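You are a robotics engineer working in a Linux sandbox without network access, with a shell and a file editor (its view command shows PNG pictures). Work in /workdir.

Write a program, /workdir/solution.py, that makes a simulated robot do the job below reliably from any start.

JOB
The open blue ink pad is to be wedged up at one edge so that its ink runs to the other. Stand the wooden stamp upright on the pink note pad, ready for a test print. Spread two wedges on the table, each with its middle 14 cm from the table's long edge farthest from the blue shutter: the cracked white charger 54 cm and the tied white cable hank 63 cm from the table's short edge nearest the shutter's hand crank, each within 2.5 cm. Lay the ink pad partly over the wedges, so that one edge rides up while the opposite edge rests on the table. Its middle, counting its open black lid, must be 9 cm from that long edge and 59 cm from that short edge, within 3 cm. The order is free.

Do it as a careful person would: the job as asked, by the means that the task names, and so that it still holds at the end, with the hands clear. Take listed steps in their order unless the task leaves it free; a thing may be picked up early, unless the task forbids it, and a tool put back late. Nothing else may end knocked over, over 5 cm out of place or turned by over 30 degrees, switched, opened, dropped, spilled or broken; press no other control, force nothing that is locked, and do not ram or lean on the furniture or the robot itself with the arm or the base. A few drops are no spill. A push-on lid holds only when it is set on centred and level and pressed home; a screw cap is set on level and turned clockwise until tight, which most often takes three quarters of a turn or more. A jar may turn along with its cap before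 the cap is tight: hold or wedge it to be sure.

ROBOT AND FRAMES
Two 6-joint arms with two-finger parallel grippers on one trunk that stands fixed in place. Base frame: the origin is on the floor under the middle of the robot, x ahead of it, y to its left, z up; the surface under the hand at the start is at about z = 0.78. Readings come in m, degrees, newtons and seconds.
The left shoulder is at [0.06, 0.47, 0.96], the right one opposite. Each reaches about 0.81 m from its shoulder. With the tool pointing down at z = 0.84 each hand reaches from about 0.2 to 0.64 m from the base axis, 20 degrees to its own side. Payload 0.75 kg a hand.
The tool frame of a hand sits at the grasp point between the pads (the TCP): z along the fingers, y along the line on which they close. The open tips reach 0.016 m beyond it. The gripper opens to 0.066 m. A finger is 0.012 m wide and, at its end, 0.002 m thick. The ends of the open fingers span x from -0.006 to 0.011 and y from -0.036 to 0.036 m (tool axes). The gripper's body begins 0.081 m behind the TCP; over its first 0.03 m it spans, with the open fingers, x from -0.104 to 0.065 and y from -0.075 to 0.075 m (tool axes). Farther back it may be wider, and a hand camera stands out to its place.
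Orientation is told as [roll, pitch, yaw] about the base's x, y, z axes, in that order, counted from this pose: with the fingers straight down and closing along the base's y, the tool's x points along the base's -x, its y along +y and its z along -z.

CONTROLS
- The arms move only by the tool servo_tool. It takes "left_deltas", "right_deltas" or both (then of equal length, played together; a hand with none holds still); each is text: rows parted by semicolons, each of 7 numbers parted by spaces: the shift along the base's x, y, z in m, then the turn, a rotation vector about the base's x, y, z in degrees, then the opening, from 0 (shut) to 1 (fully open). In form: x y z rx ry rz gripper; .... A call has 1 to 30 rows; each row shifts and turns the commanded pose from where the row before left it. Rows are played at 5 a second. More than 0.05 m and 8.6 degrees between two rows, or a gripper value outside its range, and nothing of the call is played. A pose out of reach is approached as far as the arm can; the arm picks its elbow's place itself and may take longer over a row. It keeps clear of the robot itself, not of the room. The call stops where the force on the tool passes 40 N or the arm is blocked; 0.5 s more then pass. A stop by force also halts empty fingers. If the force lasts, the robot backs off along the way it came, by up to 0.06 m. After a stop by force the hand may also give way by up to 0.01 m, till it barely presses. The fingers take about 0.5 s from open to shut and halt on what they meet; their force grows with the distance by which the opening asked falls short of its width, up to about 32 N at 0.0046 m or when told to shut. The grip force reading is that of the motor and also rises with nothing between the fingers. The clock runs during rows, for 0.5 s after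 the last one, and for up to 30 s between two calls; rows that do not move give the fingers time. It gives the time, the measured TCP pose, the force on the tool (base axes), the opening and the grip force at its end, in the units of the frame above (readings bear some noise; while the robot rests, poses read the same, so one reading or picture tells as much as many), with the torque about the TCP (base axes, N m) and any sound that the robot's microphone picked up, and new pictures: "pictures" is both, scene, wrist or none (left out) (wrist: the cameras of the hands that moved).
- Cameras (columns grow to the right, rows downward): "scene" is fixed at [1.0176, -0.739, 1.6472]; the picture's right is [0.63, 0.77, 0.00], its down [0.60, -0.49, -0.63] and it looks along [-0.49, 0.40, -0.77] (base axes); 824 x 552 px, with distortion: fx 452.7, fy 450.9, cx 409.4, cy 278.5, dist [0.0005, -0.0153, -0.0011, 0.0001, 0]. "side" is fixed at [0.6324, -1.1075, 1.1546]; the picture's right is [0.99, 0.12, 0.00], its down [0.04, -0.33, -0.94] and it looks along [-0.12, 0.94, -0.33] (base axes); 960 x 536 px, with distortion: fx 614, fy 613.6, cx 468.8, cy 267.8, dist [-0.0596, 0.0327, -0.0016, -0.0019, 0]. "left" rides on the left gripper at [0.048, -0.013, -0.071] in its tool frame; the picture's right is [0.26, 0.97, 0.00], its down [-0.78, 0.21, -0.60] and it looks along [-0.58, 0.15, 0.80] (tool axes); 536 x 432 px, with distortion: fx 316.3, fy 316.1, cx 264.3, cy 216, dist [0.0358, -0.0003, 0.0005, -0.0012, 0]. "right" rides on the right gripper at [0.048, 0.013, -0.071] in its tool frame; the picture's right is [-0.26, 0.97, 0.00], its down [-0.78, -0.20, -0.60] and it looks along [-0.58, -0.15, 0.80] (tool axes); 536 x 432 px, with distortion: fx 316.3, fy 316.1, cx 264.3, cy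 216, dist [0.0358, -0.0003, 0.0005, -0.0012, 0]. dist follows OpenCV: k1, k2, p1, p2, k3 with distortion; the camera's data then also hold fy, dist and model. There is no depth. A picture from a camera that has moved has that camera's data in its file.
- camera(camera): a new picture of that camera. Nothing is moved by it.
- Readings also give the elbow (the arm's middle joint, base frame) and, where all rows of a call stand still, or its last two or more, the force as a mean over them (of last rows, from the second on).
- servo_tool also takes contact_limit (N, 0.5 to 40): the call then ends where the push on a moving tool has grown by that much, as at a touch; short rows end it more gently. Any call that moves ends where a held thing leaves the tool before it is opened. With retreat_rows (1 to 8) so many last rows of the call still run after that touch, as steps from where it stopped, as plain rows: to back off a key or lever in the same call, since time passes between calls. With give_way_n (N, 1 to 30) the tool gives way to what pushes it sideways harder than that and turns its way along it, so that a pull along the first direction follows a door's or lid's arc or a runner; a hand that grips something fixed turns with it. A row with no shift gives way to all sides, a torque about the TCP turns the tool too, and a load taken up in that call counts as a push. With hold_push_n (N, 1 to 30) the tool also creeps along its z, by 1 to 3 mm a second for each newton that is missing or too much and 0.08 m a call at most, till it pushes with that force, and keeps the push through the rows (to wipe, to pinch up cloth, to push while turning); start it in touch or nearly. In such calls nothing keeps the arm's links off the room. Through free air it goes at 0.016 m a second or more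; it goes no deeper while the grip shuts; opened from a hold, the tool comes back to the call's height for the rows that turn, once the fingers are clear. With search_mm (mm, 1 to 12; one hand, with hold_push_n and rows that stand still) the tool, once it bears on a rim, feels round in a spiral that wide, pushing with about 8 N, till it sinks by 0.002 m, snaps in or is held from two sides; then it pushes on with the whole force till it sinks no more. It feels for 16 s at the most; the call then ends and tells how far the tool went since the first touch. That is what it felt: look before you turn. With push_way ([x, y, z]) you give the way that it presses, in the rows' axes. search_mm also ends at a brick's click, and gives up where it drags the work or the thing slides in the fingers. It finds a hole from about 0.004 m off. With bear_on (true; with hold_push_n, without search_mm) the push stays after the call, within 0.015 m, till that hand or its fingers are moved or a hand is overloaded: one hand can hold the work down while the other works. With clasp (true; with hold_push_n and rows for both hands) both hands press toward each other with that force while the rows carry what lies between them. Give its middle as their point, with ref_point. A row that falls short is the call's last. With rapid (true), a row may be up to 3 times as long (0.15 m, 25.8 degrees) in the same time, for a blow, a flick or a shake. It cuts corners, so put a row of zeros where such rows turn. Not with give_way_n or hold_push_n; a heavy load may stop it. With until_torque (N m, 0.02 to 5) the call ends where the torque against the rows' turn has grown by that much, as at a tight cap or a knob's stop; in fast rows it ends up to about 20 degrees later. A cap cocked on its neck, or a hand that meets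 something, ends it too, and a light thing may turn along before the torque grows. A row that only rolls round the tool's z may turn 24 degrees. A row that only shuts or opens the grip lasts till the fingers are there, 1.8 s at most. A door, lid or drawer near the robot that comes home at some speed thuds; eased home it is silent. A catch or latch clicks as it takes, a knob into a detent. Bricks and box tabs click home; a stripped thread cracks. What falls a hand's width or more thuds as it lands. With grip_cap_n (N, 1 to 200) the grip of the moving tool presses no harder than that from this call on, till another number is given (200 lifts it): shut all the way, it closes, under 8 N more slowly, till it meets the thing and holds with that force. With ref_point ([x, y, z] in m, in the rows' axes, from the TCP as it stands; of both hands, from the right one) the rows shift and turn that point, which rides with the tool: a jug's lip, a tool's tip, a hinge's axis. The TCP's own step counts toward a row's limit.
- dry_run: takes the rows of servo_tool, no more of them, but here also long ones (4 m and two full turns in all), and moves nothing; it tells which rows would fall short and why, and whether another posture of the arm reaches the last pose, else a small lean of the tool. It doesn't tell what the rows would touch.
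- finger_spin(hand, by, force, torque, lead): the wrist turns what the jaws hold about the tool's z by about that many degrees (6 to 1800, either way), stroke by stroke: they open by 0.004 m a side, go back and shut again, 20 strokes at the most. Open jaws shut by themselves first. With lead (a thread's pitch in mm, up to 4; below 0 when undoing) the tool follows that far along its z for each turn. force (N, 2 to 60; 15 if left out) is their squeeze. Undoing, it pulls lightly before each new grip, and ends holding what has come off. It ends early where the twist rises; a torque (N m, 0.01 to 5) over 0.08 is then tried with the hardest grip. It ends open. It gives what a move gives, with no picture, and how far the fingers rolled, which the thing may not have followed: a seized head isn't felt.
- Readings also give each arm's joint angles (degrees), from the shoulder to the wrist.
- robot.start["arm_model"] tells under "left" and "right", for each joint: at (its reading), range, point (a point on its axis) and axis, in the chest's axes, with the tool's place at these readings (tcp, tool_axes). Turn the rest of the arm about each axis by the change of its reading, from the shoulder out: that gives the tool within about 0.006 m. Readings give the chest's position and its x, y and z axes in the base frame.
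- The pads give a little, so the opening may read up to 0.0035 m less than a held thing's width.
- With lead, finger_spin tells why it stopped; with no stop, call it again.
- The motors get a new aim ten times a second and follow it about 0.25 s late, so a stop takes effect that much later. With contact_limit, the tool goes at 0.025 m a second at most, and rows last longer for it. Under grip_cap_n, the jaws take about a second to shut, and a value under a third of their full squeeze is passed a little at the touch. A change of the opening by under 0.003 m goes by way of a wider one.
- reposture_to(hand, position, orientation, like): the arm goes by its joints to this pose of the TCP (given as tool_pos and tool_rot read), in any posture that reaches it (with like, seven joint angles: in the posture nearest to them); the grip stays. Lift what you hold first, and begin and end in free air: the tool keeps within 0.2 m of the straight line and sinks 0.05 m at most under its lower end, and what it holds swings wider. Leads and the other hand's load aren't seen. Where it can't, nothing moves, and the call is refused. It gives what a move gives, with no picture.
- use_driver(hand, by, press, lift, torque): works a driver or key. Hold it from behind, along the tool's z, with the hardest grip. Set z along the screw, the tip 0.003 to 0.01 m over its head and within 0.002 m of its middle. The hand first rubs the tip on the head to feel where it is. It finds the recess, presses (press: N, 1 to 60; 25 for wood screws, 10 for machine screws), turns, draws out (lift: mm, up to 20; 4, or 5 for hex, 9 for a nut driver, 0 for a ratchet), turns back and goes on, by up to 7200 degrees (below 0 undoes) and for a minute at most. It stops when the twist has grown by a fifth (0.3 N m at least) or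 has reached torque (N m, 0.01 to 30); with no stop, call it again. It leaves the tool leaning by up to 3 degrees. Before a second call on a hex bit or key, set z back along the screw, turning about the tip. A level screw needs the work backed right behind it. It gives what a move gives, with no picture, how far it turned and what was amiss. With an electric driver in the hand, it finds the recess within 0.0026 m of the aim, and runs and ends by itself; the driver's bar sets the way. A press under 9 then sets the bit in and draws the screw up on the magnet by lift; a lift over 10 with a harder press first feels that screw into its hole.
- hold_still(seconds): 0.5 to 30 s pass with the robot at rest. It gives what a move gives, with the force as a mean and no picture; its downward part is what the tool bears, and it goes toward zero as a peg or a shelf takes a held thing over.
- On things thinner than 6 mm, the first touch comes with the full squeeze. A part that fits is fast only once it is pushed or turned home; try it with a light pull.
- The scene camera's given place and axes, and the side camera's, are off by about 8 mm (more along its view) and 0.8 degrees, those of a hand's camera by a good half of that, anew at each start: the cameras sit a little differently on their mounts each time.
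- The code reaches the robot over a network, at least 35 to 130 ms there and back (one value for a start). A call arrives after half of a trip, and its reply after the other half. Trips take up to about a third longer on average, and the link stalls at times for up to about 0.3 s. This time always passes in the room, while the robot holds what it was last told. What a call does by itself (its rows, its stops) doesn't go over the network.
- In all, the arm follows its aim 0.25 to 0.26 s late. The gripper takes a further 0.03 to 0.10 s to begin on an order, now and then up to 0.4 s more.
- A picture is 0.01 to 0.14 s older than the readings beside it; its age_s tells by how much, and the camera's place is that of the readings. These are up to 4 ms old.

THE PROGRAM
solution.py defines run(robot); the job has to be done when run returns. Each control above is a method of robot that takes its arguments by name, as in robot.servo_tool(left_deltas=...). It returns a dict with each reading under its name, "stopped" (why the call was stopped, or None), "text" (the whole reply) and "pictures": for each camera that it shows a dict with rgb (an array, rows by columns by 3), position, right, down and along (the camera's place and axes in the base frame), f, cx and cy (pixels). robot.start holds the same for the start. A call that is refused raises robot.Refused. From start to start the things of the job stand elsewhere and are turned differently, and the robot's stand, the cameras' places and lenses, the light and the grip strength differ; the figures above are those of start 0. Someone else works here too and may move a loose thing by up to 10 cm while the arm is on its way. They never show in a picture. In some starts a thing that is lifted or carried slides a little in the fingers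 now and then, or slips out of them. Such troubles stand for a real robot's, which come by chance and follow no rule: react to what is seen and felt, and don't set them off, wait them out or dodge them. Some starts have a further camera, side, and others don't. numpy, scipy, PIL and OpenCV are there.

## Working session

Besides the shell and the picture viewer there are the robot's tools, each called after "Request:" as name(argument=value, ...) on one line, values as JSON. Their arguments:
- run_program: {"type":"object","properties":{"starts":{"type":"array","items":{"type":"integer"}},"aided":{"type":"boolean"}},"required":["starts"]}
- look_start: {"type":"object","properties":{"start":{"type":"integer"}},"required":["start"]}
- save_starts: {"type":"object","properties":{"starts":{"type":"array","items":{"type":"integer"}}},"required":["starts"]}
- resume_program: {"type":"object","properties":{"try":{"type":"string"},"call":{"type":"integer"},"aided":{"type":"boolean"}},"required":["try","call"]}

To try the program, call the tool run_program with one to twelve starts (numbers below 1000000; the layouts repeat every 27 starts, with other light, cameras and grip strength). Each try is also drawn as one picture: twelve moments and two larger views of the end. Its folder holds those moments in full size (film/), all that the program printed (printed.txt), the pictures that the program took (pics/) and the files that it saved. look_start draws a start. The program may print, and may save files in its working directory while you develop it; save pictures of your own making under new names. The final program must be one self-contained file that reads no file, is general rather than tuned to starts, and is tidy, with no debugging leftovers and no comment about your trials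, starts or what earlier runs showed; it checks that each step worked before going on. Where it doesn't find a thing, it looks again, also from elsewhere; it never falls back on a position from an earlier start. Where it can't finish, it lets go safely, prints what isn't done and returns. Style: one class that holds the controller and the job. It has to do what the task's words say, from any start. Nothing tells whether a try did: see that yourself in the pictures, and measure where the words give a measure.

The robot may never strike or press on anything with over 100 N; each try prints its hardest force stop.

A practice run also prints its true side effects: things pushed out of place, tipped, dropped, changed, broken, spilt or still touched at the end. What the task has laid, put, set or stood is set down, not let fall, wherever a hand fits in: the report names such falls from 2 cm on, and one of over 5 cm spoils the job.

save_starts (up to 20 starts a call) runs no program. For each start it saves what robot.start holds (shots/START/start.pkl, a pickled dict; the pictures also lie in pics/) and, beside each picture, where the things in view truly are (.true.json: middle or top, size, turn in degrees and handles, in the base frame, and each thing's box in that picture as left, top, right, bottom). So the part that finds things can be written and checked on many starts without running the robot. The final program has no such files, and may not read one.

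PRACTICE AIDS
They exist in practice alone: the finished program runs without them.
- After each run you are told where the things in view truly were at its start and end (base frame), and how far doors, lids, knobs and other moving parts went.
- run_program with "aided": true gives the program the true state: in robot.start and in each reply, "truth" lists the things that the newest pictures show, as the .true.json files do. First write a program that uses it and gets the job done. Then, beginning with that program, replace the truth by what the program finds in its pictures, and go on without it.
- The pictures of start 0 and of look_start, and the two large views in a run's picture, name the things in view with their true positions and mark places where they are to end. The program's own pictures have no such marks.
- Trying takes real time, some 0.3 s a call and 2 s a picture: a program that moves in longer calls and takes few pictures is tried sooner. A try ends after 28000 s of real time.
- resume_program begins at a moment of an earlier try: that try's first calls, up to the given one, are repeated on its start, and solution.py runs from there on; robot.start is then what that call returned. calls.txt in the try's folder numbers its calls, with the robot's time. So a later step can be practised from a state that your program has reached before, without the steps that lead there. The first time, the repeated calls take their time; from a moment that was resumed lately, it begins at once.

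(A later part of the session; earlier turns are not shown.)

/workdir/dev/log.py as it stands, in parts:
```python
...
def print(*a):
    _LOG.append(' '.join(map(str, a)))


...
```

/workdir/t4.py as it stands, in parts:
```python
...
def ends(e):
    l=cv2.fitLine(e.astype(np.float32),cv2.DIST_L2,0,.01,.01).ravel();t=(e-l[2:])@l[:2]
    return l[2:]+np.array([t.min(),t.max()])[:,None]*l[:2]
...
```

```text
truly, at the start (base frame, m): rubber stamp middle [0.51, -0.259, 0.819], turned -67.0 degrees; sticky notes middle [0.376, -0.382, 0.785], turned -146.0 degrees; cracked wall charger middle [0.507, -0.105, 0.793], turned 68.0 degrees; packing table top [0.68, 0.05, 0.78], turned -90.0 degrees; tied cable hank middle [0.353, -0.065, 0.788], turned -90.0 degrees; ink pad middle [0.386, 0.25, 0.849], turned 0.0 degrees; flap of the unsealed speaker box middle [0.386, 0.185, 0.812], turned to 0.0 degrees (shut 0.0, open 70.0); unsealed speaker box middle [0.386, 0.25, 0.811], turned 0.0 degrees; seal label middle [0.707, -0.232, 0.899], turned 94.0 degrees; seal end of the sealed speaker box marked f middle [0.711, -0.232, 0.903], turned to 90.0 degrees (shut 0.0, open 90.0); flap of the sealed speaker box marked f middle [0.708, -0.231, 0.874], turned to -0.0 degrees (shut 0.0, open 70.0); curled stray label middle [0.638, 0.078, 0.78], turned 115.0 degrees; curled stray label end middle [0.644, 0.081, 0.784], turned to -64.0 degrees (shut 0.0, open 90.0); seal end of the loosely sealed speaker box middle [0.707, -0.321, 0.907], turned to 22.0 degrees (shut 0.0, open 90.0); seal label middle [0.705, -0.321, 0.899], turned 95.0 degrees; seal label middle [0.707, -0.229, 0.837], turned 97.0 degrees
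truly, at the end (base frame, m): rubber stamp middle [0.376, -0.383, 0.829], turned -55.0 degrees; sticky notes middle [0.376, -0.382, 0.785], turned -146.0 degrees; cracked wall charger middle [0.447, 0.123, 0.793], turned -6.0 degrees; packing table top [0.68, 0.05, 0.78], turned -90.0 degrees; tied cable hank middle [0.433, 0.03, 0.788], turned 108.0 degrees; ink pad middle [0.384, 0.073, 0.803], turned 4.0 degrees; unsealed speaker box middle [0.386, 0.25, 0.811], turned 0.0 degrees; flap of the unsealed speaker box middle [0.386, 0.185, 0.812], turned to 0.0 degrees (shut 0.0, open 70.0)
truly, parts that move: flap of the unsealed speaker box turns from 0 (shut) to 70 (open) degrees: 0 at the start, 0 to 0 on the way, 0 at the end; seal end of the sealed speaker box marked f turns from 0 (shut) to 90 (open) degrees: 90 at the start, 90 to 90 on the way, 90 at the end; flap of the sealed speaker box marked f turns from 0 (shut) to 70 (open) degrees: -0 at the start, -0 to -0 on the way, -0 at the end; curled stray label end turns from 0 (shut) to 90 (open) degrees: -64 at the start, -64 to -64 on the way, -64 at the end; seal end of the loosely sealed speaker box turns from 0 (shut) to 90 (open) degrees: 22 at the start, 22 to 22 on the way, 22 at the end; flap of the loosely sealed speaker box turns from 0 (shut) to 70 (open) degrees: -0 at the start, -0 to -0 on the way, -0 at the end; flap of the sealed speaker box marked d turns from 0 (shut) to 70 (open) degrees: 0 at the start, 0 to 0 on the way, 0 at the end; end of the label in the tenth column of the first  turns from 0 (shut) to 90 (open) degrees: -0 at the start, -0 to -0 on the way, -0 at the end
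Looking again, because the right arm stopped: stopped in row 16 (right hand): the held thing left the tool; the commanded pose is now the measured one.
Looking again, because the left hand cannot move the charger from where it is.
The job is done.

start 107: the program ran to its end; ended at 238 s after 97 calls; force stops 0; side effects: none; picture: runs/037_start107/film.png
truly, at the start (base frame, m): rubber stamp middle [0.592, -0.215, 0.819], turned 137.0 degrees; sticky notes middle [0.416, -0.195, 0.785], turned -125.0 degrees; cracked wall charger middle [0.569, -0.018, 0.793], turned 69.0 degrees; packing table top [0.63, 0.05, 0.78], turned -90.0 degrees; tied cable hank middle [0.518, 0.124, 0.788], turned -90.0 degrees; ink pad middle [0.45, 0.358, 0.849], turned 0.0 degrees; flap of the unsealed speaker box middle [0.45, 0.293, 0.812], turned to 0.0 degrees (shut 0.0, open 70.0); unsealed speaker box middle [0.45, 0.358, 0.811], turned 0.0 degrees; seal label middle [0.657, -0.232, 0.899], turned 94.0 degrees; seal end of the sealed speaker box marked f middle [0.661, -0.232, 0.903], turned to 90.0 degrees (shut 0.0, open 90.0); flap of the sealed speaker box marked f middle [0.658, -0.231, 0.874], turned to -0.0 degrees (shut 0.0, open 70.0); curled stray label end middle [0.594, 0.081, 0.784], turned to -64.0 degrees (shut 0.0, open 90.0); curled stray label middle [0.588, 0.078, 0.78], turned 115.0 degrees; seal end of the loosely sealed speaker box middle [0.657, -0.321, 0.907], turned to 22.0 degrees (shut 0.0, open 90.0); seal label middle [0.657, -0.229, 0.837], turned 97.0 degrees; seal label middle [0.655, -0.321, 0.899], turned 95.0 degrees
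truly, at the end (base frame, m): rubber stamp middle [0.419, -0.196, 0.829], turned 145.0 degrees; sticky notes middle [0.416, -0.195, 0.785], turned -125.0 degrees; cracked wall charger middle [0.4, 0.125, 0.793], turned -4.0 degrees; packing table top [0.63, 0.05, 0.78], turned -90.0 degrees; tied cable hank middle [0.379, 0.03, 0.788], turned -85.0 degrees; ink pad middle [0.336, 0.072, 0.803], turned 4.0 degrees; flap of the unsealed speaker box middle [0.45, 0.293, 0.812], turned to 0.0 degrees (shut 0.0, open 70.0); unsealed speaker box middle [0.45, 0.358, 0.811], turned 0.0 degrees
truly, parts that move: flap of the unsealed speaker box turns from 0 (shut) to 70 (open) degrees: 0 at the start, 0 to 0 on the way, 0 at the end; seal end of the sealed speaker box marked f turns from 0 (shut) to 90 (open) degrees: 90 at the start, 90 to 90 on the way, 90 at the end; flap of the sealed speaker box marked f turns from 0 (shut) to 70 (open) degrees: -0 at the start, -0 to -0 on the way, -0 at the end; curled stray label end turns from 0 (shut) to 90 (open) degrees: -64 at the start, -64 to -64 on the way, -64 at the end; seal end of the loosely sealed speaker box turns from 0 (shut) to 90 (open) degrees: 22 at the start, 22 to 22 on the way, 22 at the end; flap of the loosely sealed speaker box turns from 0 (shut) to 70 (open) degrees: -0 at the start, -0 to -0 on the way, -0 at the end; flap of the sealed speaker box marked d turns from 0 (shut) to 70 (open) degrees: 0 at the start, 0 to 0 on the way, 0 at the end; second strip of backing paper turns from 0 (shut) to 100 (open) degrees: -4 at the start, -4 to -4 on the way, -4 at the end
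The job is done.

start 108: the program ran to its end; ended at 252 s after 99 calls; force stops 1, the hardest at 40 N; side effects: none; picture: runs/037_start108/film.png
truly, at the start (base frame, m): rubber stamp middle [0.501, -0.245, 0.819], turned 73.0 degrees; sticky notes middle [0.296, -0.375, 0.785], turned -120.0 degrees; cracked wall charger middle [0.346, -0.077, 0.793], turned 57.0 degrees; packing table top [0.58, 0.05, 0.78], turned -90.0 degrees; tied cable hank middle [0.462, -0.016, 0.788], turned -90.0 degrees; ink pad middle [0.319, 0.25, 0.849], turned 0.0 degrees; flap of the unsealed speaker box middle [0.319, 0.185, 0.812], turned to 0.0 degrees (shut 0.0, open 70.0); unsealed speaker box middle [0.319, 0.25, 0.811], turned 0.0 degrees; curled stray label middle [0.538, 0.079, 0.78], turned 115.0 degrees; curled stray label end middle [0.544, 0.081, 0.784], turned to -64.0 degrees (shut 0.0, open 90.0); label sheet middle [0.606, 0.125, 0.78], turned -83.0 degrees; second strip of backing paper middle [0.638, 0.129, 0.78], turned to -4.0 degrees (shut 0.0, open 100.0); end of the label in the sixth column of the first  middle [0.65, 0.125, 0.781], turned to -0.0 degrees (shut 0.0, open 90.0); end of the label in the fifth column of the first  middle [0.649, 0.138, 0.781], turned to -0.0 degrees (shut 0.0, open 90.0); end of the label in the fourth column of the first middle [0.647, 0.151, 0.781], turned to -0.0 degrees (shut 0.0, open 90.0); end of the label in the eighth column of the first middle [0.654, 0.098, 0.781], turned to -0.0 degrees (shut 0.0, open 90.0)
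truly, at the end (base frame, m): rubber stamp middle [0.297, -0.374, 0.829], turned 61.0 degrees; sticky notes middle [0.296, -0.375, 0.785], turned -120.0 degrees; cracked wall charger middle [0.348, 0.122, 0.793], turned -175.0 degrees; packing table top [0.58, 0.05, 0.78], turned -90.0 degrees; tied cable hank middle [0.332, 0.034, 0.788], turned -84.0 degrees; ink pad middle [0.286, 0.072, 0.802], turned 7.0 degrees; unsealed speaker box middle [0.319, 0.25, 0.811], turned 0.0 degrees; flap of the unsealed speaker box middle [0.319, 0.185, 0.812], turned to 0.0 degrees (shut 0.0, open 70.0); seal end of the loosely sealed speaker box middle [0.607, -0.321, 0.907], turned to 22.0 degrees (shut 0.0, open 90.0); seal label middle [0.605, -0.321, 0.899], turned 95.0 degrees; flap of the loosely sealed speaker box middle [0.607, -0.322, 0.874], turned to -0.0 degrees (shut 0.0, open 70.0); seal label middle [0.607, -0.232, 0.899], turned 94.0 degrees; seal end of the sealed speaker box marked f middle [0.611, -0.232, 0.903], turned to 90.0 degrees (shut 0.0, open 90.0); flap of the sealed speaker box marked f middle [0.608, -0.231, 0.874], turned to -0.0 degrees (shut 0.0, open 70.0); seal label middle [0.607, -0.318, 0.837], turned 96.0 degrees; flap of the sealed speaker box marked e middle [0.608, -0.316, 0.812], turned to 0.0 degrees (shut 0.0, open 70.0)
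truly, parts that move: flap of the unsealed speaker box turns from 0 (shut) to 70 (open) degrees: 0 at the start, 0 to 0 on the way, 0 at the end; curled stray label end turns from 0 (shut) to 90 (open) degrees: -64 at the start, -64 to -64 on the way, -64 at the end; second strip of backing paper turns from 0 (shut) to 100 (open) degrees: -4 at the start, -4 to -4 on the way, -4 at the end; end of the label in the sixth column of the first  turns from 0 (shut) to 90 (open) degrees: -0 at the start, -0 to -0 on the way, -0 at the end; end of the label in the fifth column of the first  turns from 0 (shut) to 90 (open) degrees: -0 at the start, -0 to -0 on the way, -0 at the end; end of the label in the fourth column of the first turns from 0 (shut) to 90 (open) degrees: -0 at the start, -0 to -0 on the way, -0 at the end; end of the label in the eighth column of the first turns from 0 (shut) to 90 (open) degrees: -0 at the start, -0 to -0 on the way, -0 at the end; seal end of the sealed speaker box marked f turns from 0 (shut) to 90 (open) degrees: 90 at the start, 90 to 90 on the way, 90 at the end
Looking again, because the left arm stopped: stopped in row 7 (left hand): the force on the tool passed its limit at 40 N (the readings are from after the stop); the commanded pose is now the measured one.
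The job is done.

start 109: the program ran to its end; ended at 317 s after 121 calls; force stops 0; side effects: none; picture: runs/037_start109/film.png
truly, at the start (base frame, m): rubber stamp middle [0.609, -0.251, 0.819], turned 65.0 degrees; sticky notes middle [0.456, -0.285, 0.785], turned -46.0 degrees; cracked wall charger middle [0.536, -0.142, 0.793], turned -115.0 degrees; packing table top [0.68, 0.0, 0.78], turned -90.0 degrees; tied cable hank middle [0.587, 0.055, 0.788], turned -90.0 degrees; ink pad middle [0.5, 0.238, 0.849], turned 0.0 degrees; flap of the unsealed speaker box middle [0.5, 0.173, 0.812], turned to 0.0 degrees (shut 0.0, open 70.0); unsealed speaker box middle [0.5, 0.238, 0.811], turned 0.0 degrees; curled stray label middle [0.638, 0.028, 0.78], turned 115.0 degrees; curled stray label end middle [0.644, 0.031, 0.784], turned to -64.0 degrees (shut 0.0, open 90.0); label sheet middle [0.706, 0.075, 0.78], turned -83.0 degrees
truly, at the end (base frame, m): rubber stamp middle [0.455, -0.285, 0.829], turned 44.0 degrees; sticky notes middle [0.456, -0.285, 0.785], turned -46.0 degrees; cracked wall charger middle [0.449, 0.079, 0.793], turned -7.0 degrees; packing table top [0.68, 0.0, 0.78], turned -90.0 degrees; tied cable hank middle [0.431, -0.015, 0.788], turned -85.0 degrees; ink pad middle [0.385, 0.021, 0.802], turned 8.0 degrees; unsealed speaker box middle [0.5, 0.238, 0.811], turned 0.0 degrees; flap of the unsealed speaker box middle [0.5, 0.173, 0.812], turned to 0.0 degrees (shut 0.0, open 70.0)
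truly, parts that move: flap of the unsealed speaker box turns from 0 (shut) to 70 (open) degrees: 0 at the start, 0 to 0 on the way, 0 at the end; curled stray label end turns from 0 (shut) to 90 (open) degrees: -64 at the start, -64 to -64 on the way, -64 at the end; second strip of backing paper turns from 0 (shut) to 100 (open) degrees: -4 at the start, -4 to -4 on the way, -4 at the end; end of the label in the ninth column of the first  turns from 0 (shut) to 90 (open) degrees: -0 at the start, -0 to -0 on the way, -0 at the end; end of the label in the tenth column of the first  turns from 0 (shut) to 90 (open) degrees: -0 at the start, -0 to -0 on the way, -0 at the end; end of the label in the eighth column of the first turns from 0 (shut) to 90 (open) degrees: -0 at the start, -0 to -0 on the way, -0 at the end; end of the label in the sixth column of the first  turns from 0 (shut) to 90 (open) degrees: -0 at the start, -0 to -0 on the way, -0 at the end; flap of the sealed speaker box marked f turns from 0 (shut) to 70 (open) degrees: -0 at the start, -0 to -0 on the way, -0 at the end
Looking again, because the left arm stopped: stopped in row 5 (left hand): the held thing left the tool; the commanded pose is now the measured one.
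The job is done.

start 110: the program ran to its end; ended at 257 s after 96 calls; force stops 0; side effects: none; picture: runs/037_start110/film.png
truly, at the start (base frame, m): rubber stamp middle [0.644, -0.357, 0.819], turned -111.0 degrees; sticky notes middle [0.433, -0.258, 0.785], turned -73.0 degrees; cracked wall charger middle [0.465, -0.102, 0.793], turned -97.0 degrees; packing table top [0.68, 0.0, 0.78], turned -90.0 degrees; tied cable hank middle [0.592, -0.071, 0.788], turned -90.0 degrees; ink pad middle [0.441, 0.2, 0.849], turned 0.0 degrees; flap of the unsealed speaker box middle [0.441, 0.135, 0.812], turned to 0.0 degrees (shut 0.0, open 70.0); unsealed speaker box middle [0.441, 0.2, 0.811], turned 0.0 degrees
truly, at the end (base frame, m): rubber stamp middle [0.434, -0.256, 0.829], turned -75.0 degrees; sticky notes middle [0.433, -0.258, 0.785], turned -73.0 degrees; cracked wall charger middle [0.451, 0.076, 0.793], turned -3.0 degrees; packing table top [0.68, 0.0, 0.78], turned -90.0 degrees; tied cable hank middle [0.432, -0.021, 0.788], turned -85.0 degrees; ink pad middle [0.386, 0.021, 0.802], turned 7.0 degrees; unsealed speaker box middle [0.441, 0.2, 0.811], turned 0.0 degrees; pocket speaker middle [0.441, 0.206, 0.805], turned 0.0 degrees; flap of the unsealed speaker box middle [0.441, 0.135, 0.812], turned to 0.0 degrees (shut 0.0, open 70.0)
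truly, parts that move: flap of the unsealed speaker box turns from 0 (shut) to 70 (open) degrees: 0 at the start, 0 to 0 on the way, 0 at the end; curled stray label end turns from 0 (shut) to 90 (open) degrees: -64 at the start, -64 to -64 on the way, -64 at the end; second strip of backing paper turns from 0 (shut) to 100 (open) degrees: -4 at the start, -4 to -4 on the way, -4 at the end; end of the label in the tenth column of the first  turns from 0 (shut) to 90 (open) degrees: -0 at the start, -0 to -0 on the way, -0 at the end; end of the label in the eighth column of the first turns from 0 (shut) to 90 (open) degrees: -0 at the start, -0 to -0 on the way, -0 at the end; end of the label in the sixth column of the first  turns from 0 (shut) to 90 (open) degrees: -0 at the start, -0 to -0 on the way, -0 at the end; end of the label in the fifth column of the first  turns from 0 (shut) to 90 (open) degrees: -0 at the start, -0 to -0 on the way, -0 at the end; seal end of the sealed speaker box marked f turns from 0 (shut) to 90 (open) degrees: 90 at the start, 90 to 90 on the way, 90 at the end
The job is done.

start 111: the program ran to its end; ended at 237 s after 95 calls; force stops 0; side effects: none; picture: runs/037_start111/film.png
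truly, at the start (base frame, m): rubber stamp middle [0.355, -0.043, 0.819], turned -77.0 degrees; sticky notes middle [0.277, -0.016, 0.785], turned 84.0 degrees; cracked wall charger middle [0.582, 0.033, 0.793], turned -82.0 degrees; packing table top [0.58, 0.1, 0.78], turned -90.0 degrees; tied cable hank middle [0.529, 0.218, 0.788], turned -90.0 degrees; ink pad middle [0.4, 0.425, 0.849], turned 0.0 degrees; flap of the unsealed speaker box middle [0.4, 0.36, 0.812], turned to 0.0 degrees (shut 0.0, open 70.0); unsealed speaker box middle [0.4, 0.425, 0.811], turned 0.0 degrees; seal label middle [0.607, -0.182, 0.899], turned 94.0 degrees; seal end of the sealed speaker box marked f middle [0.611, -0.182, 0.903], turned to 90.0 degrees (shut 0.0, open 90.0); flap of the sealed speaker box marked f middle [0.608, -0.181, 0.874], turned to -0.0 degrees (shut 0.0, open 70.0); curled stray label middle [0.538, 0.129, 0.78], turned 115.0 degrees; curled stray label end middle [0.544, 0.131, 0.784], turned to -64.0 degrees (shut 0.0, open 90.0); seal label middle [0.607, -0.179, 0.837], turned 97.0 degrees; flap of the sealed speaker box marked d middle [0.609, -0.18, 0.812], turned to 0.0 degrees (shut 0.0, open 70.0); flap of the loosely sealed speaker box middle [0.607, -0.272, 0.874], turned to -0.0 degrees (shut 0.0, open 70.0)
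truly, at the end (base frame, m): rubber stamp middle [0.278, -0.014, 0.829], turned -93.0 degrees; sticky notes middle [0.277, -0.016, 0.785], turned 84.0 degrees; cracked wall charger middle [0.345, 0.175, 0.793], turned 8.0 degrees; packing table top [0.58, 0.1, 0.78], turned -90.0 degrees; tied cable hank middle [0.33, 0.08, 0.788], turned -84.0 degrees; ink pad middle [0.29, 0.124, 0.803], turned 7.0 degrees; unsealed speaker box middle [0.4, 0.425, 0.811], turned 0.0 degrees; seal end of the loosely sealed speaker box middle [0.607, -0.271, 0.907], turned to 22.0 degrees (shut 0.0, open 90.0); seal label middle [0.605, -0.271, 0.899], turned 95.0 degrees; flap of the loosely sealed speaker box middle [0.607, -0.272, 0.874], turned to -0.0 degrees (shut 0.0, open 70.0); seal label middle [0.607, -0.182, 0.899], turned 94.0 degrees; seal label middle [0.607, -0.268, 0.837], turned 96.0 degrees; seal end of the sealed speaker box marked f middle [0.611, -0.182, 0.903], turned to 90.0 degrees (shut 0.0, open 90.0); flap of the sealed speaker box marked f middle [0.608, -0.181, 0.874], turned to -0.0 degrees (shut 0.0, open 70.0)
truly, parts that move: flap of the unsealed speaker box turns from 0 (shut) to 70 (open) degrees: 0 at the start, 0 to 0 on the way, 0 at the end; seal end of the sealed speaker box marked f turns from 0 (shut) to 90 (open) degrees: 90 at the start, 90 to 90 on the way, 90 at the end; flap of the sealed speaker box marked f turns from 0 (shut) to 70 (open) degrees: -0 at the start, -0 to -0 on the way, -0 at the end; curled stray label end turns from 0 (shut) to 90 (open) degrees: -64 at the start, -64 to -64 on the way, -64 at the end; flap of the sealed speaker box marked d turns from 0 (shut) to 70 (open) degrees: 0 at the start, 0 to 0 on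 the way, 0 at the end; flap of the loosely sealed speaker box turns from 0 (shut) to 70 (open) degrees: -0 at the start, -0 to -0 on the way, -0 at the end; flap of the sealed speaker box marked e turns from 0 (shut) to 70 (open) degrees: 0 at the start, 0 to 0 on the way, 0 at the end; second strip of backing paper turns from 0 (shut) to 100 (open) degrees: -4 at the start, -4 to -4 on the way, -4 at the end
The job is done.
```

```bash
cd /workdir && cmp solution.py runs/037_start100/solution.py && echo same-file && python3 - <<'EOF'
import numpy as np
# start: table, stamp, notes, charger, hank, pad  (true end states)
R={100:((.58,.1),(.343,-.186),(.341,-.185),(.347,.178),(.33,.077),(.283,.122)),
101:((.63,0),(.419,-.379),(.414,-.377),(.398,.078),(.381,-.017),(.337,.025)),
102:((.68,.05),(.379,-.299),(.378,-.299),(.448,.121),(.431,.031),(.386,.075)),
103:((.58,.05),(.35,-.259),(.351,-.259),(.346,.125),(.334,.033),(.287,.073)),
104:((.58,.05),(.342,-.339),(.342,-.34),(.346,.121),(.332,.031),(.286,.074)),
105:((.63,.05),(.375,-.278),(.373,-.274),(.391,.121),(.382,.029),(.336,.073)),
106:((.68,.05),(.376,-.383),(.376,-.382),(.447,.123),(.433,.03),(.384,.073)),
107:((.63,.05),(.419,-.196),(.416,-.195),(.4,.125),(.379,.03),(.336,.072)),
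108:((.58,.05),(.297,-.374),(.296,-.375),(.348,.122),(.332,.034),(.286,.072)),
109:((.68,0),(.455,-.285),(.456,-.285),(.449,.079),(.431,-.015),(.385,.021)),
110:((.68,0),(.434,-.256),(.433,-.258),(.451,.076),(.432,-.021),(.386,.021)),
111:((.58,.1),(.278,-.014),(.277,-.016),(.345,.175),(.33,.08),(.29,.124))}
for s,v in R.items():
    t,st,n,c,h,p=map(np.array,v); d=lambda a,b:1000*np.linalg.norm(a-b)
    print(s,'charger %.0f hank %.0f pad %.0f stamp %.0f mm'%(d(c,t+(-.24,.07)),d(h,t+(-.24,-.02)),d(p,t+(-.29,.02)),d(st,n)))
EOF
grep -n -i "stop" runs/037_start108/calls.txt | cut -c1-200 | head; sed -n 1,4p runs/037_start108/calls.txt | cut -c1-200
```

```text
same-file
100 charger 11 hank 10 pad 7 stamp 2 mm
101 charger 11 hank 9 pad 6 stamp 5 mm
102 charger 8 hank 9 pad 6 stamp 1 mm
103 charger 8 hank 7 pad 4 stamp 1 mm
104 charger 6 hank 8 pad 6 stamp 1 mm
105 charger 1 hank 8 pad 5 stamp 4 mm
106 charger 8 hank 7 pad 7 stamp 1 mm
107 charger 11 hank 11 pad 4 stamp 3 mm
108 charger 8 hank 9 pad 4 stamp 1 mm
109 charger 13 hank 10 pad 5 stamp 1 mm
110 charger 13 hank 8 pad 4 stamp 2 mm
111 charger 7 hank 10 pad 4 stamp 2 mm
1 3.9 s servo_tool
2 7.4 s servo_tool
3 7.6 s camera
4 8.6 s camera
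```

View /workdir/runs/037_start108/film.png

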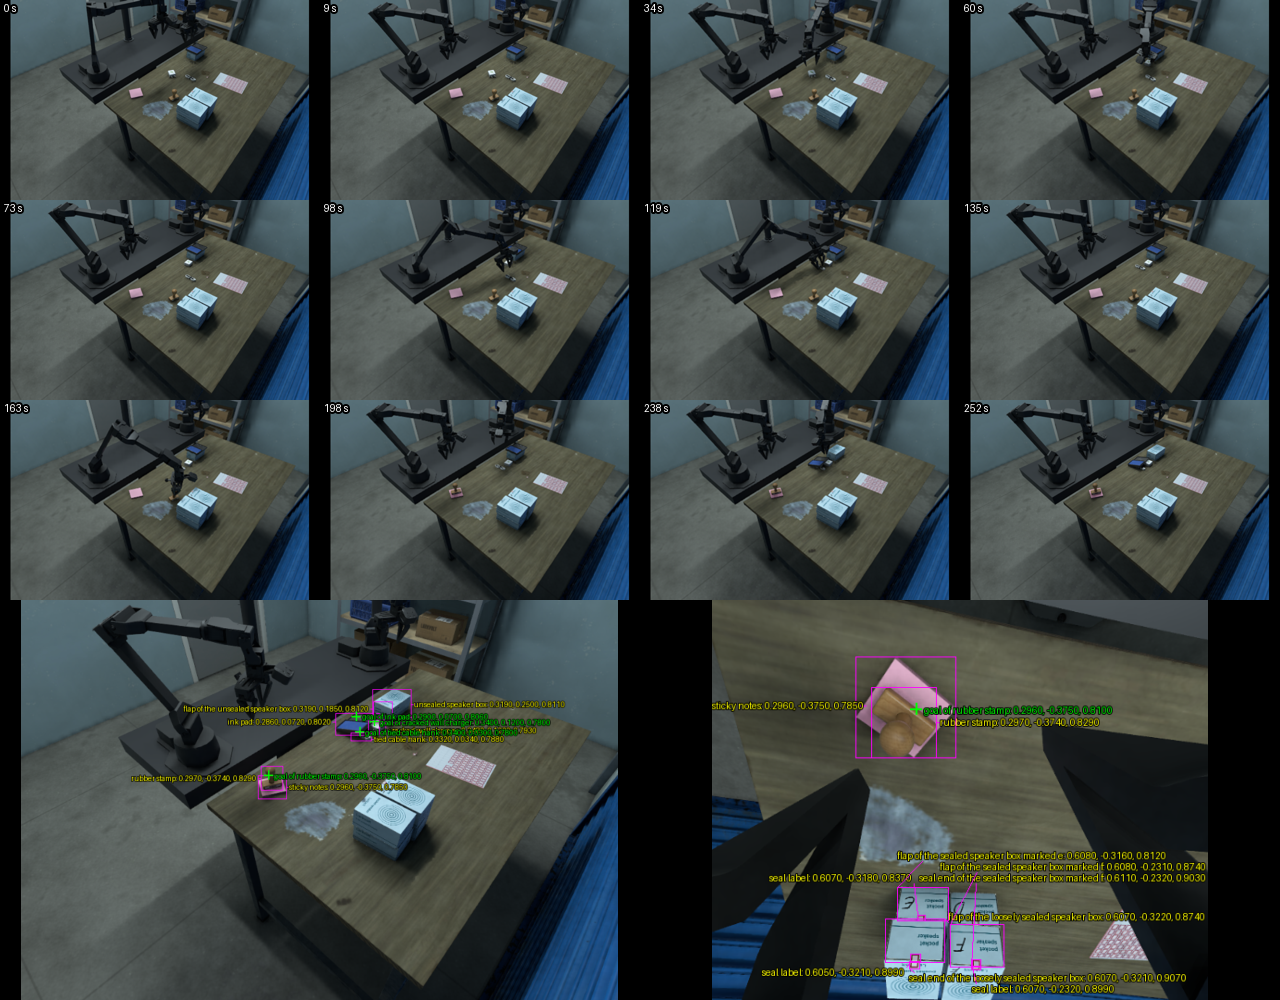

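View /workdir/runs/037_start109/film.png

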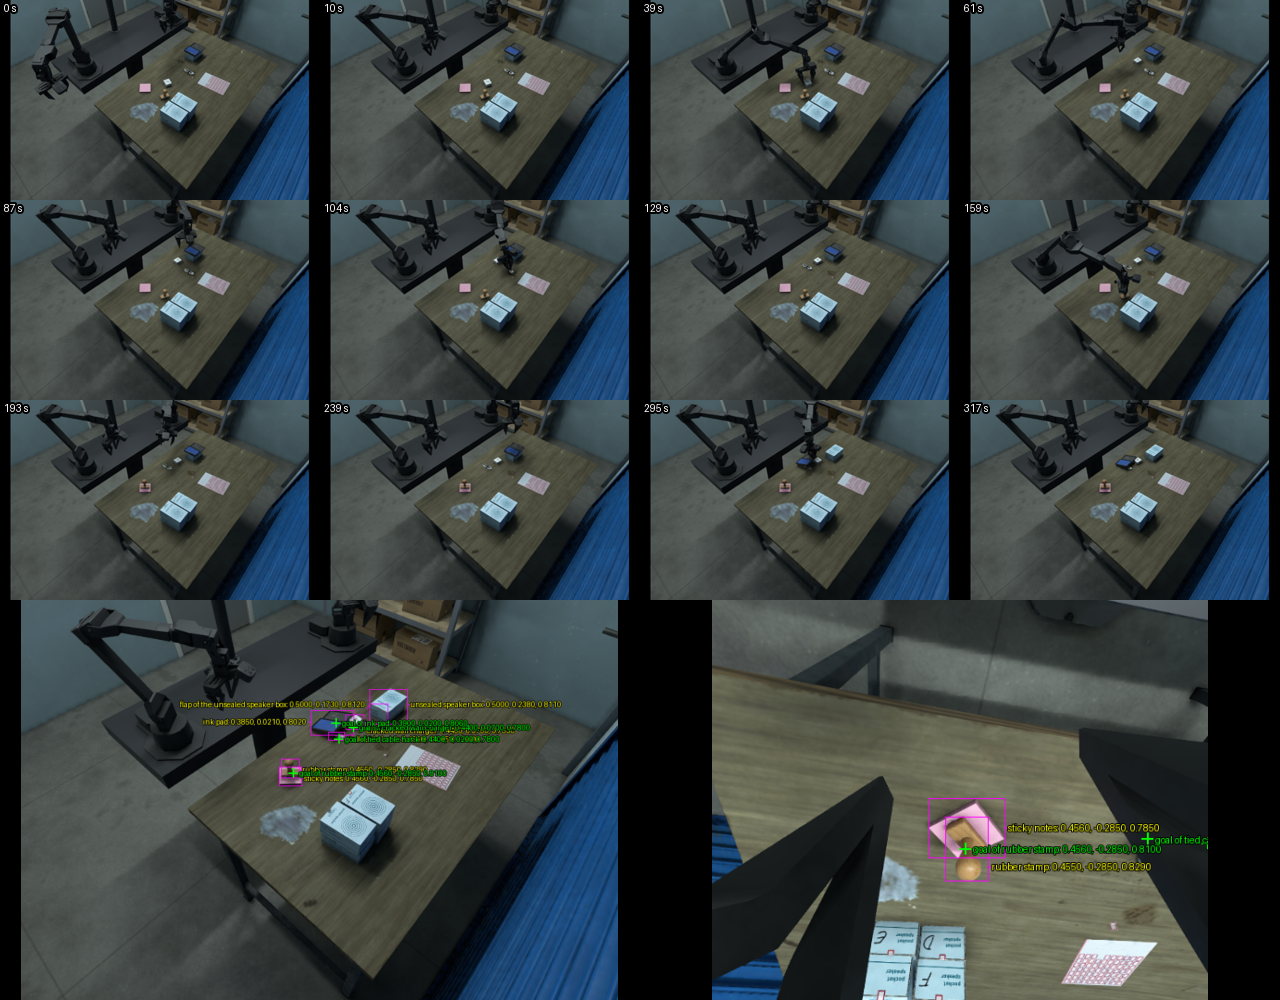

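View /workdir/runs/037_start106/film.png

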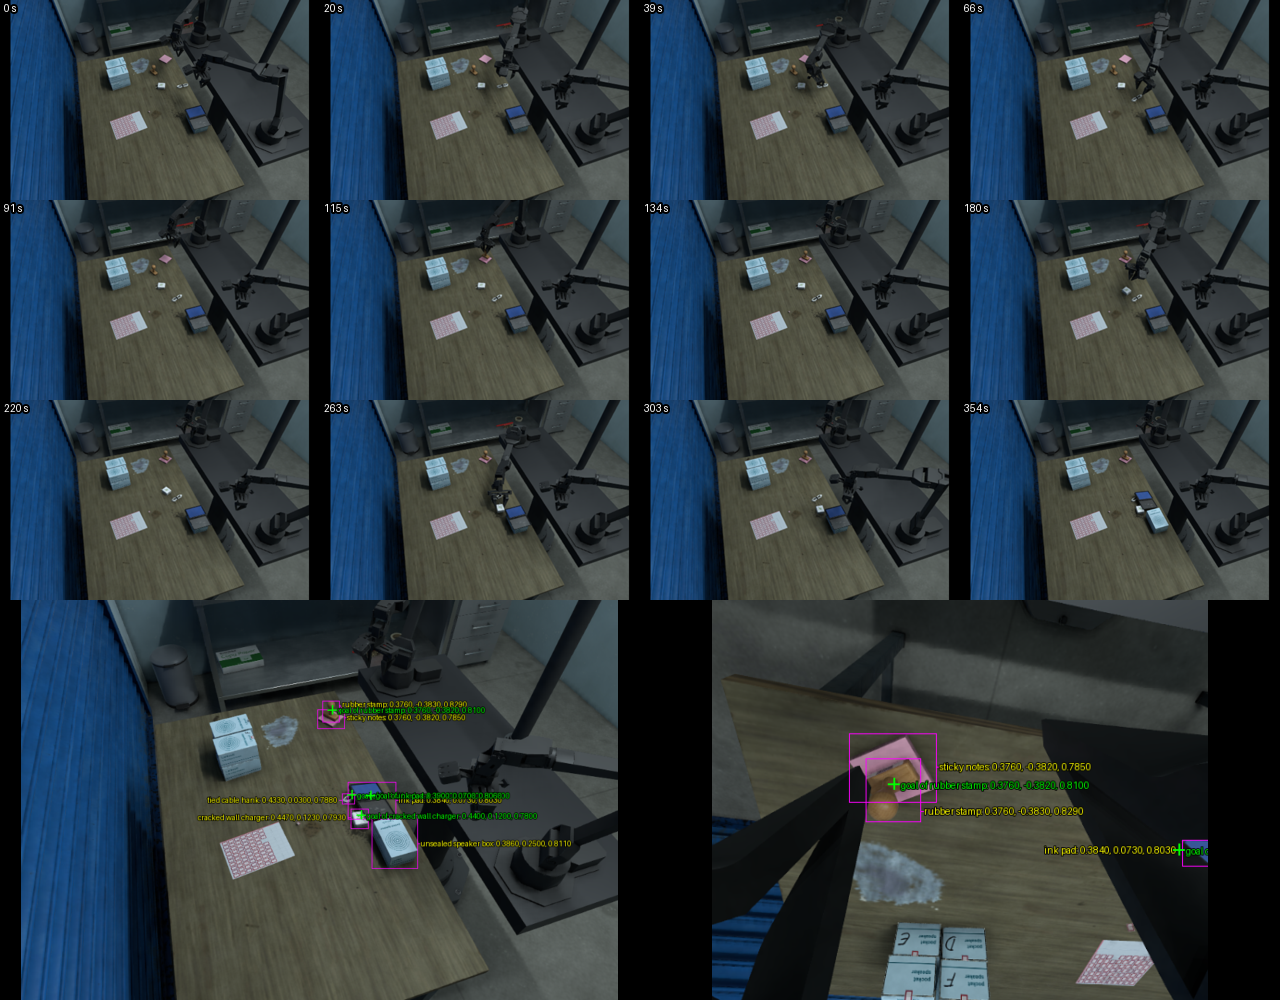

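```bash
cd /workdir && python3 - <<'EOF'
import cv2,glob,numpy as np,os
ims=[]
for s in range(100,112):
    f=sorted(x for x in glob.glob(f'runs/037_start{s}/pics/*.png') if 'scene' not in x and 'side' not in x)[-1]
    im=cv2.imread(f); im=(im*(110/im.mean())).clip(0,255).astype(np.uint8)
    cv2.putText(im,f'{s} {os.path.basename(f)}',(5,22),0,.7,(0,0,255),2); ims.append(cv2.resize(im,None,fx=.85,fy=.85))
cv2.imwrite('v/ends.png',np.vstack([np.hstack(ims[i:i+4]) for i in (0,4,8)]))
EOF
ls runs/037_start108/pics/*.png | xargs -n1 basename | tr '\n' ' '; echo; awk '{printf "%s:%s%s ", $1,$2,substr($4,1,1)}' runs/037_start108/calls.txt
```

```text
000_left.png 000_right.png 000_scene.png 000_side.png 004_scene.png 005_scene.png 008_left.png 011_left.png 014_left.png 023_left.png 036_left.png 039_scene.png 042_right.png 045_right.png 048_right.png 057_right.png 067_right.png 070_scene.png 073_right.png 075_right.png 078_right.png 086_right.png 096_right.png 098_scene.png 101_left.png 103_left.png 106_left.png 115_left.png 124_left.png 127_scene.png 
1:3.9s 2:7.4s 3:7.6c 4:8.6c 5:17.9s 6:18.8s 7:23.6s 8:24.5s 9:34.2s 10:35.0s 11:37.6s 12:38.7s 13:41.4s 14:42.8s 15:44.5s 16:49.5s 17:50.4s 18:52.5s 19:53.6s 20:54.6s 21:56.6s 22:58.3s 23:59.9s 24:62.0s 25:63.5s 26:66.8s 27:67.7s 28:72.7s 29:72.8c 30:85.1s 31:85.9s 32:90.8s 33:91.7s 34:97.6s 35:98.6s 36:101.5s 37:102.9s 38:105.8s 39:107.5s 40:109.1s 41:111.8s 42:112.6s 43:114.5s 44:116.4s 45:117.5s 46:119.1s 47:121.0s 48:122.5s 49:126.9s 50:127.8s 51:134.4s 52:134.6c 53:144.2s 54:145.0s 55:149.6s 56:150.4s 57:154.6s 58:155.5s 59:157.8s 60:159.3s 61:162.0s 62:163.4s 63:165.1s 64:168.5s 65:169.4s 66:172.3s 67:174.2s 68:175.3s 69:176.7s 70:178.8s 71:180.3s 72:182.9s 73:183.7s 74:187.3s 75:187.4c 76:197.8s 77:198.7s 78:202.9s 79:203.8s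 80:213.2s 81:214.0s 82:216.4s 83:218.3s 84:220.4s 85:221.5s 86:222.9s 87:224.6s 88:227.6s 89:228.4s 90:232.0s 91:233.5s 92:234.6s 93:236.1s 94:237.9s 95:239.7s 96:242.6s 97:243.5s 98:251.8s 99:252.0c 
```

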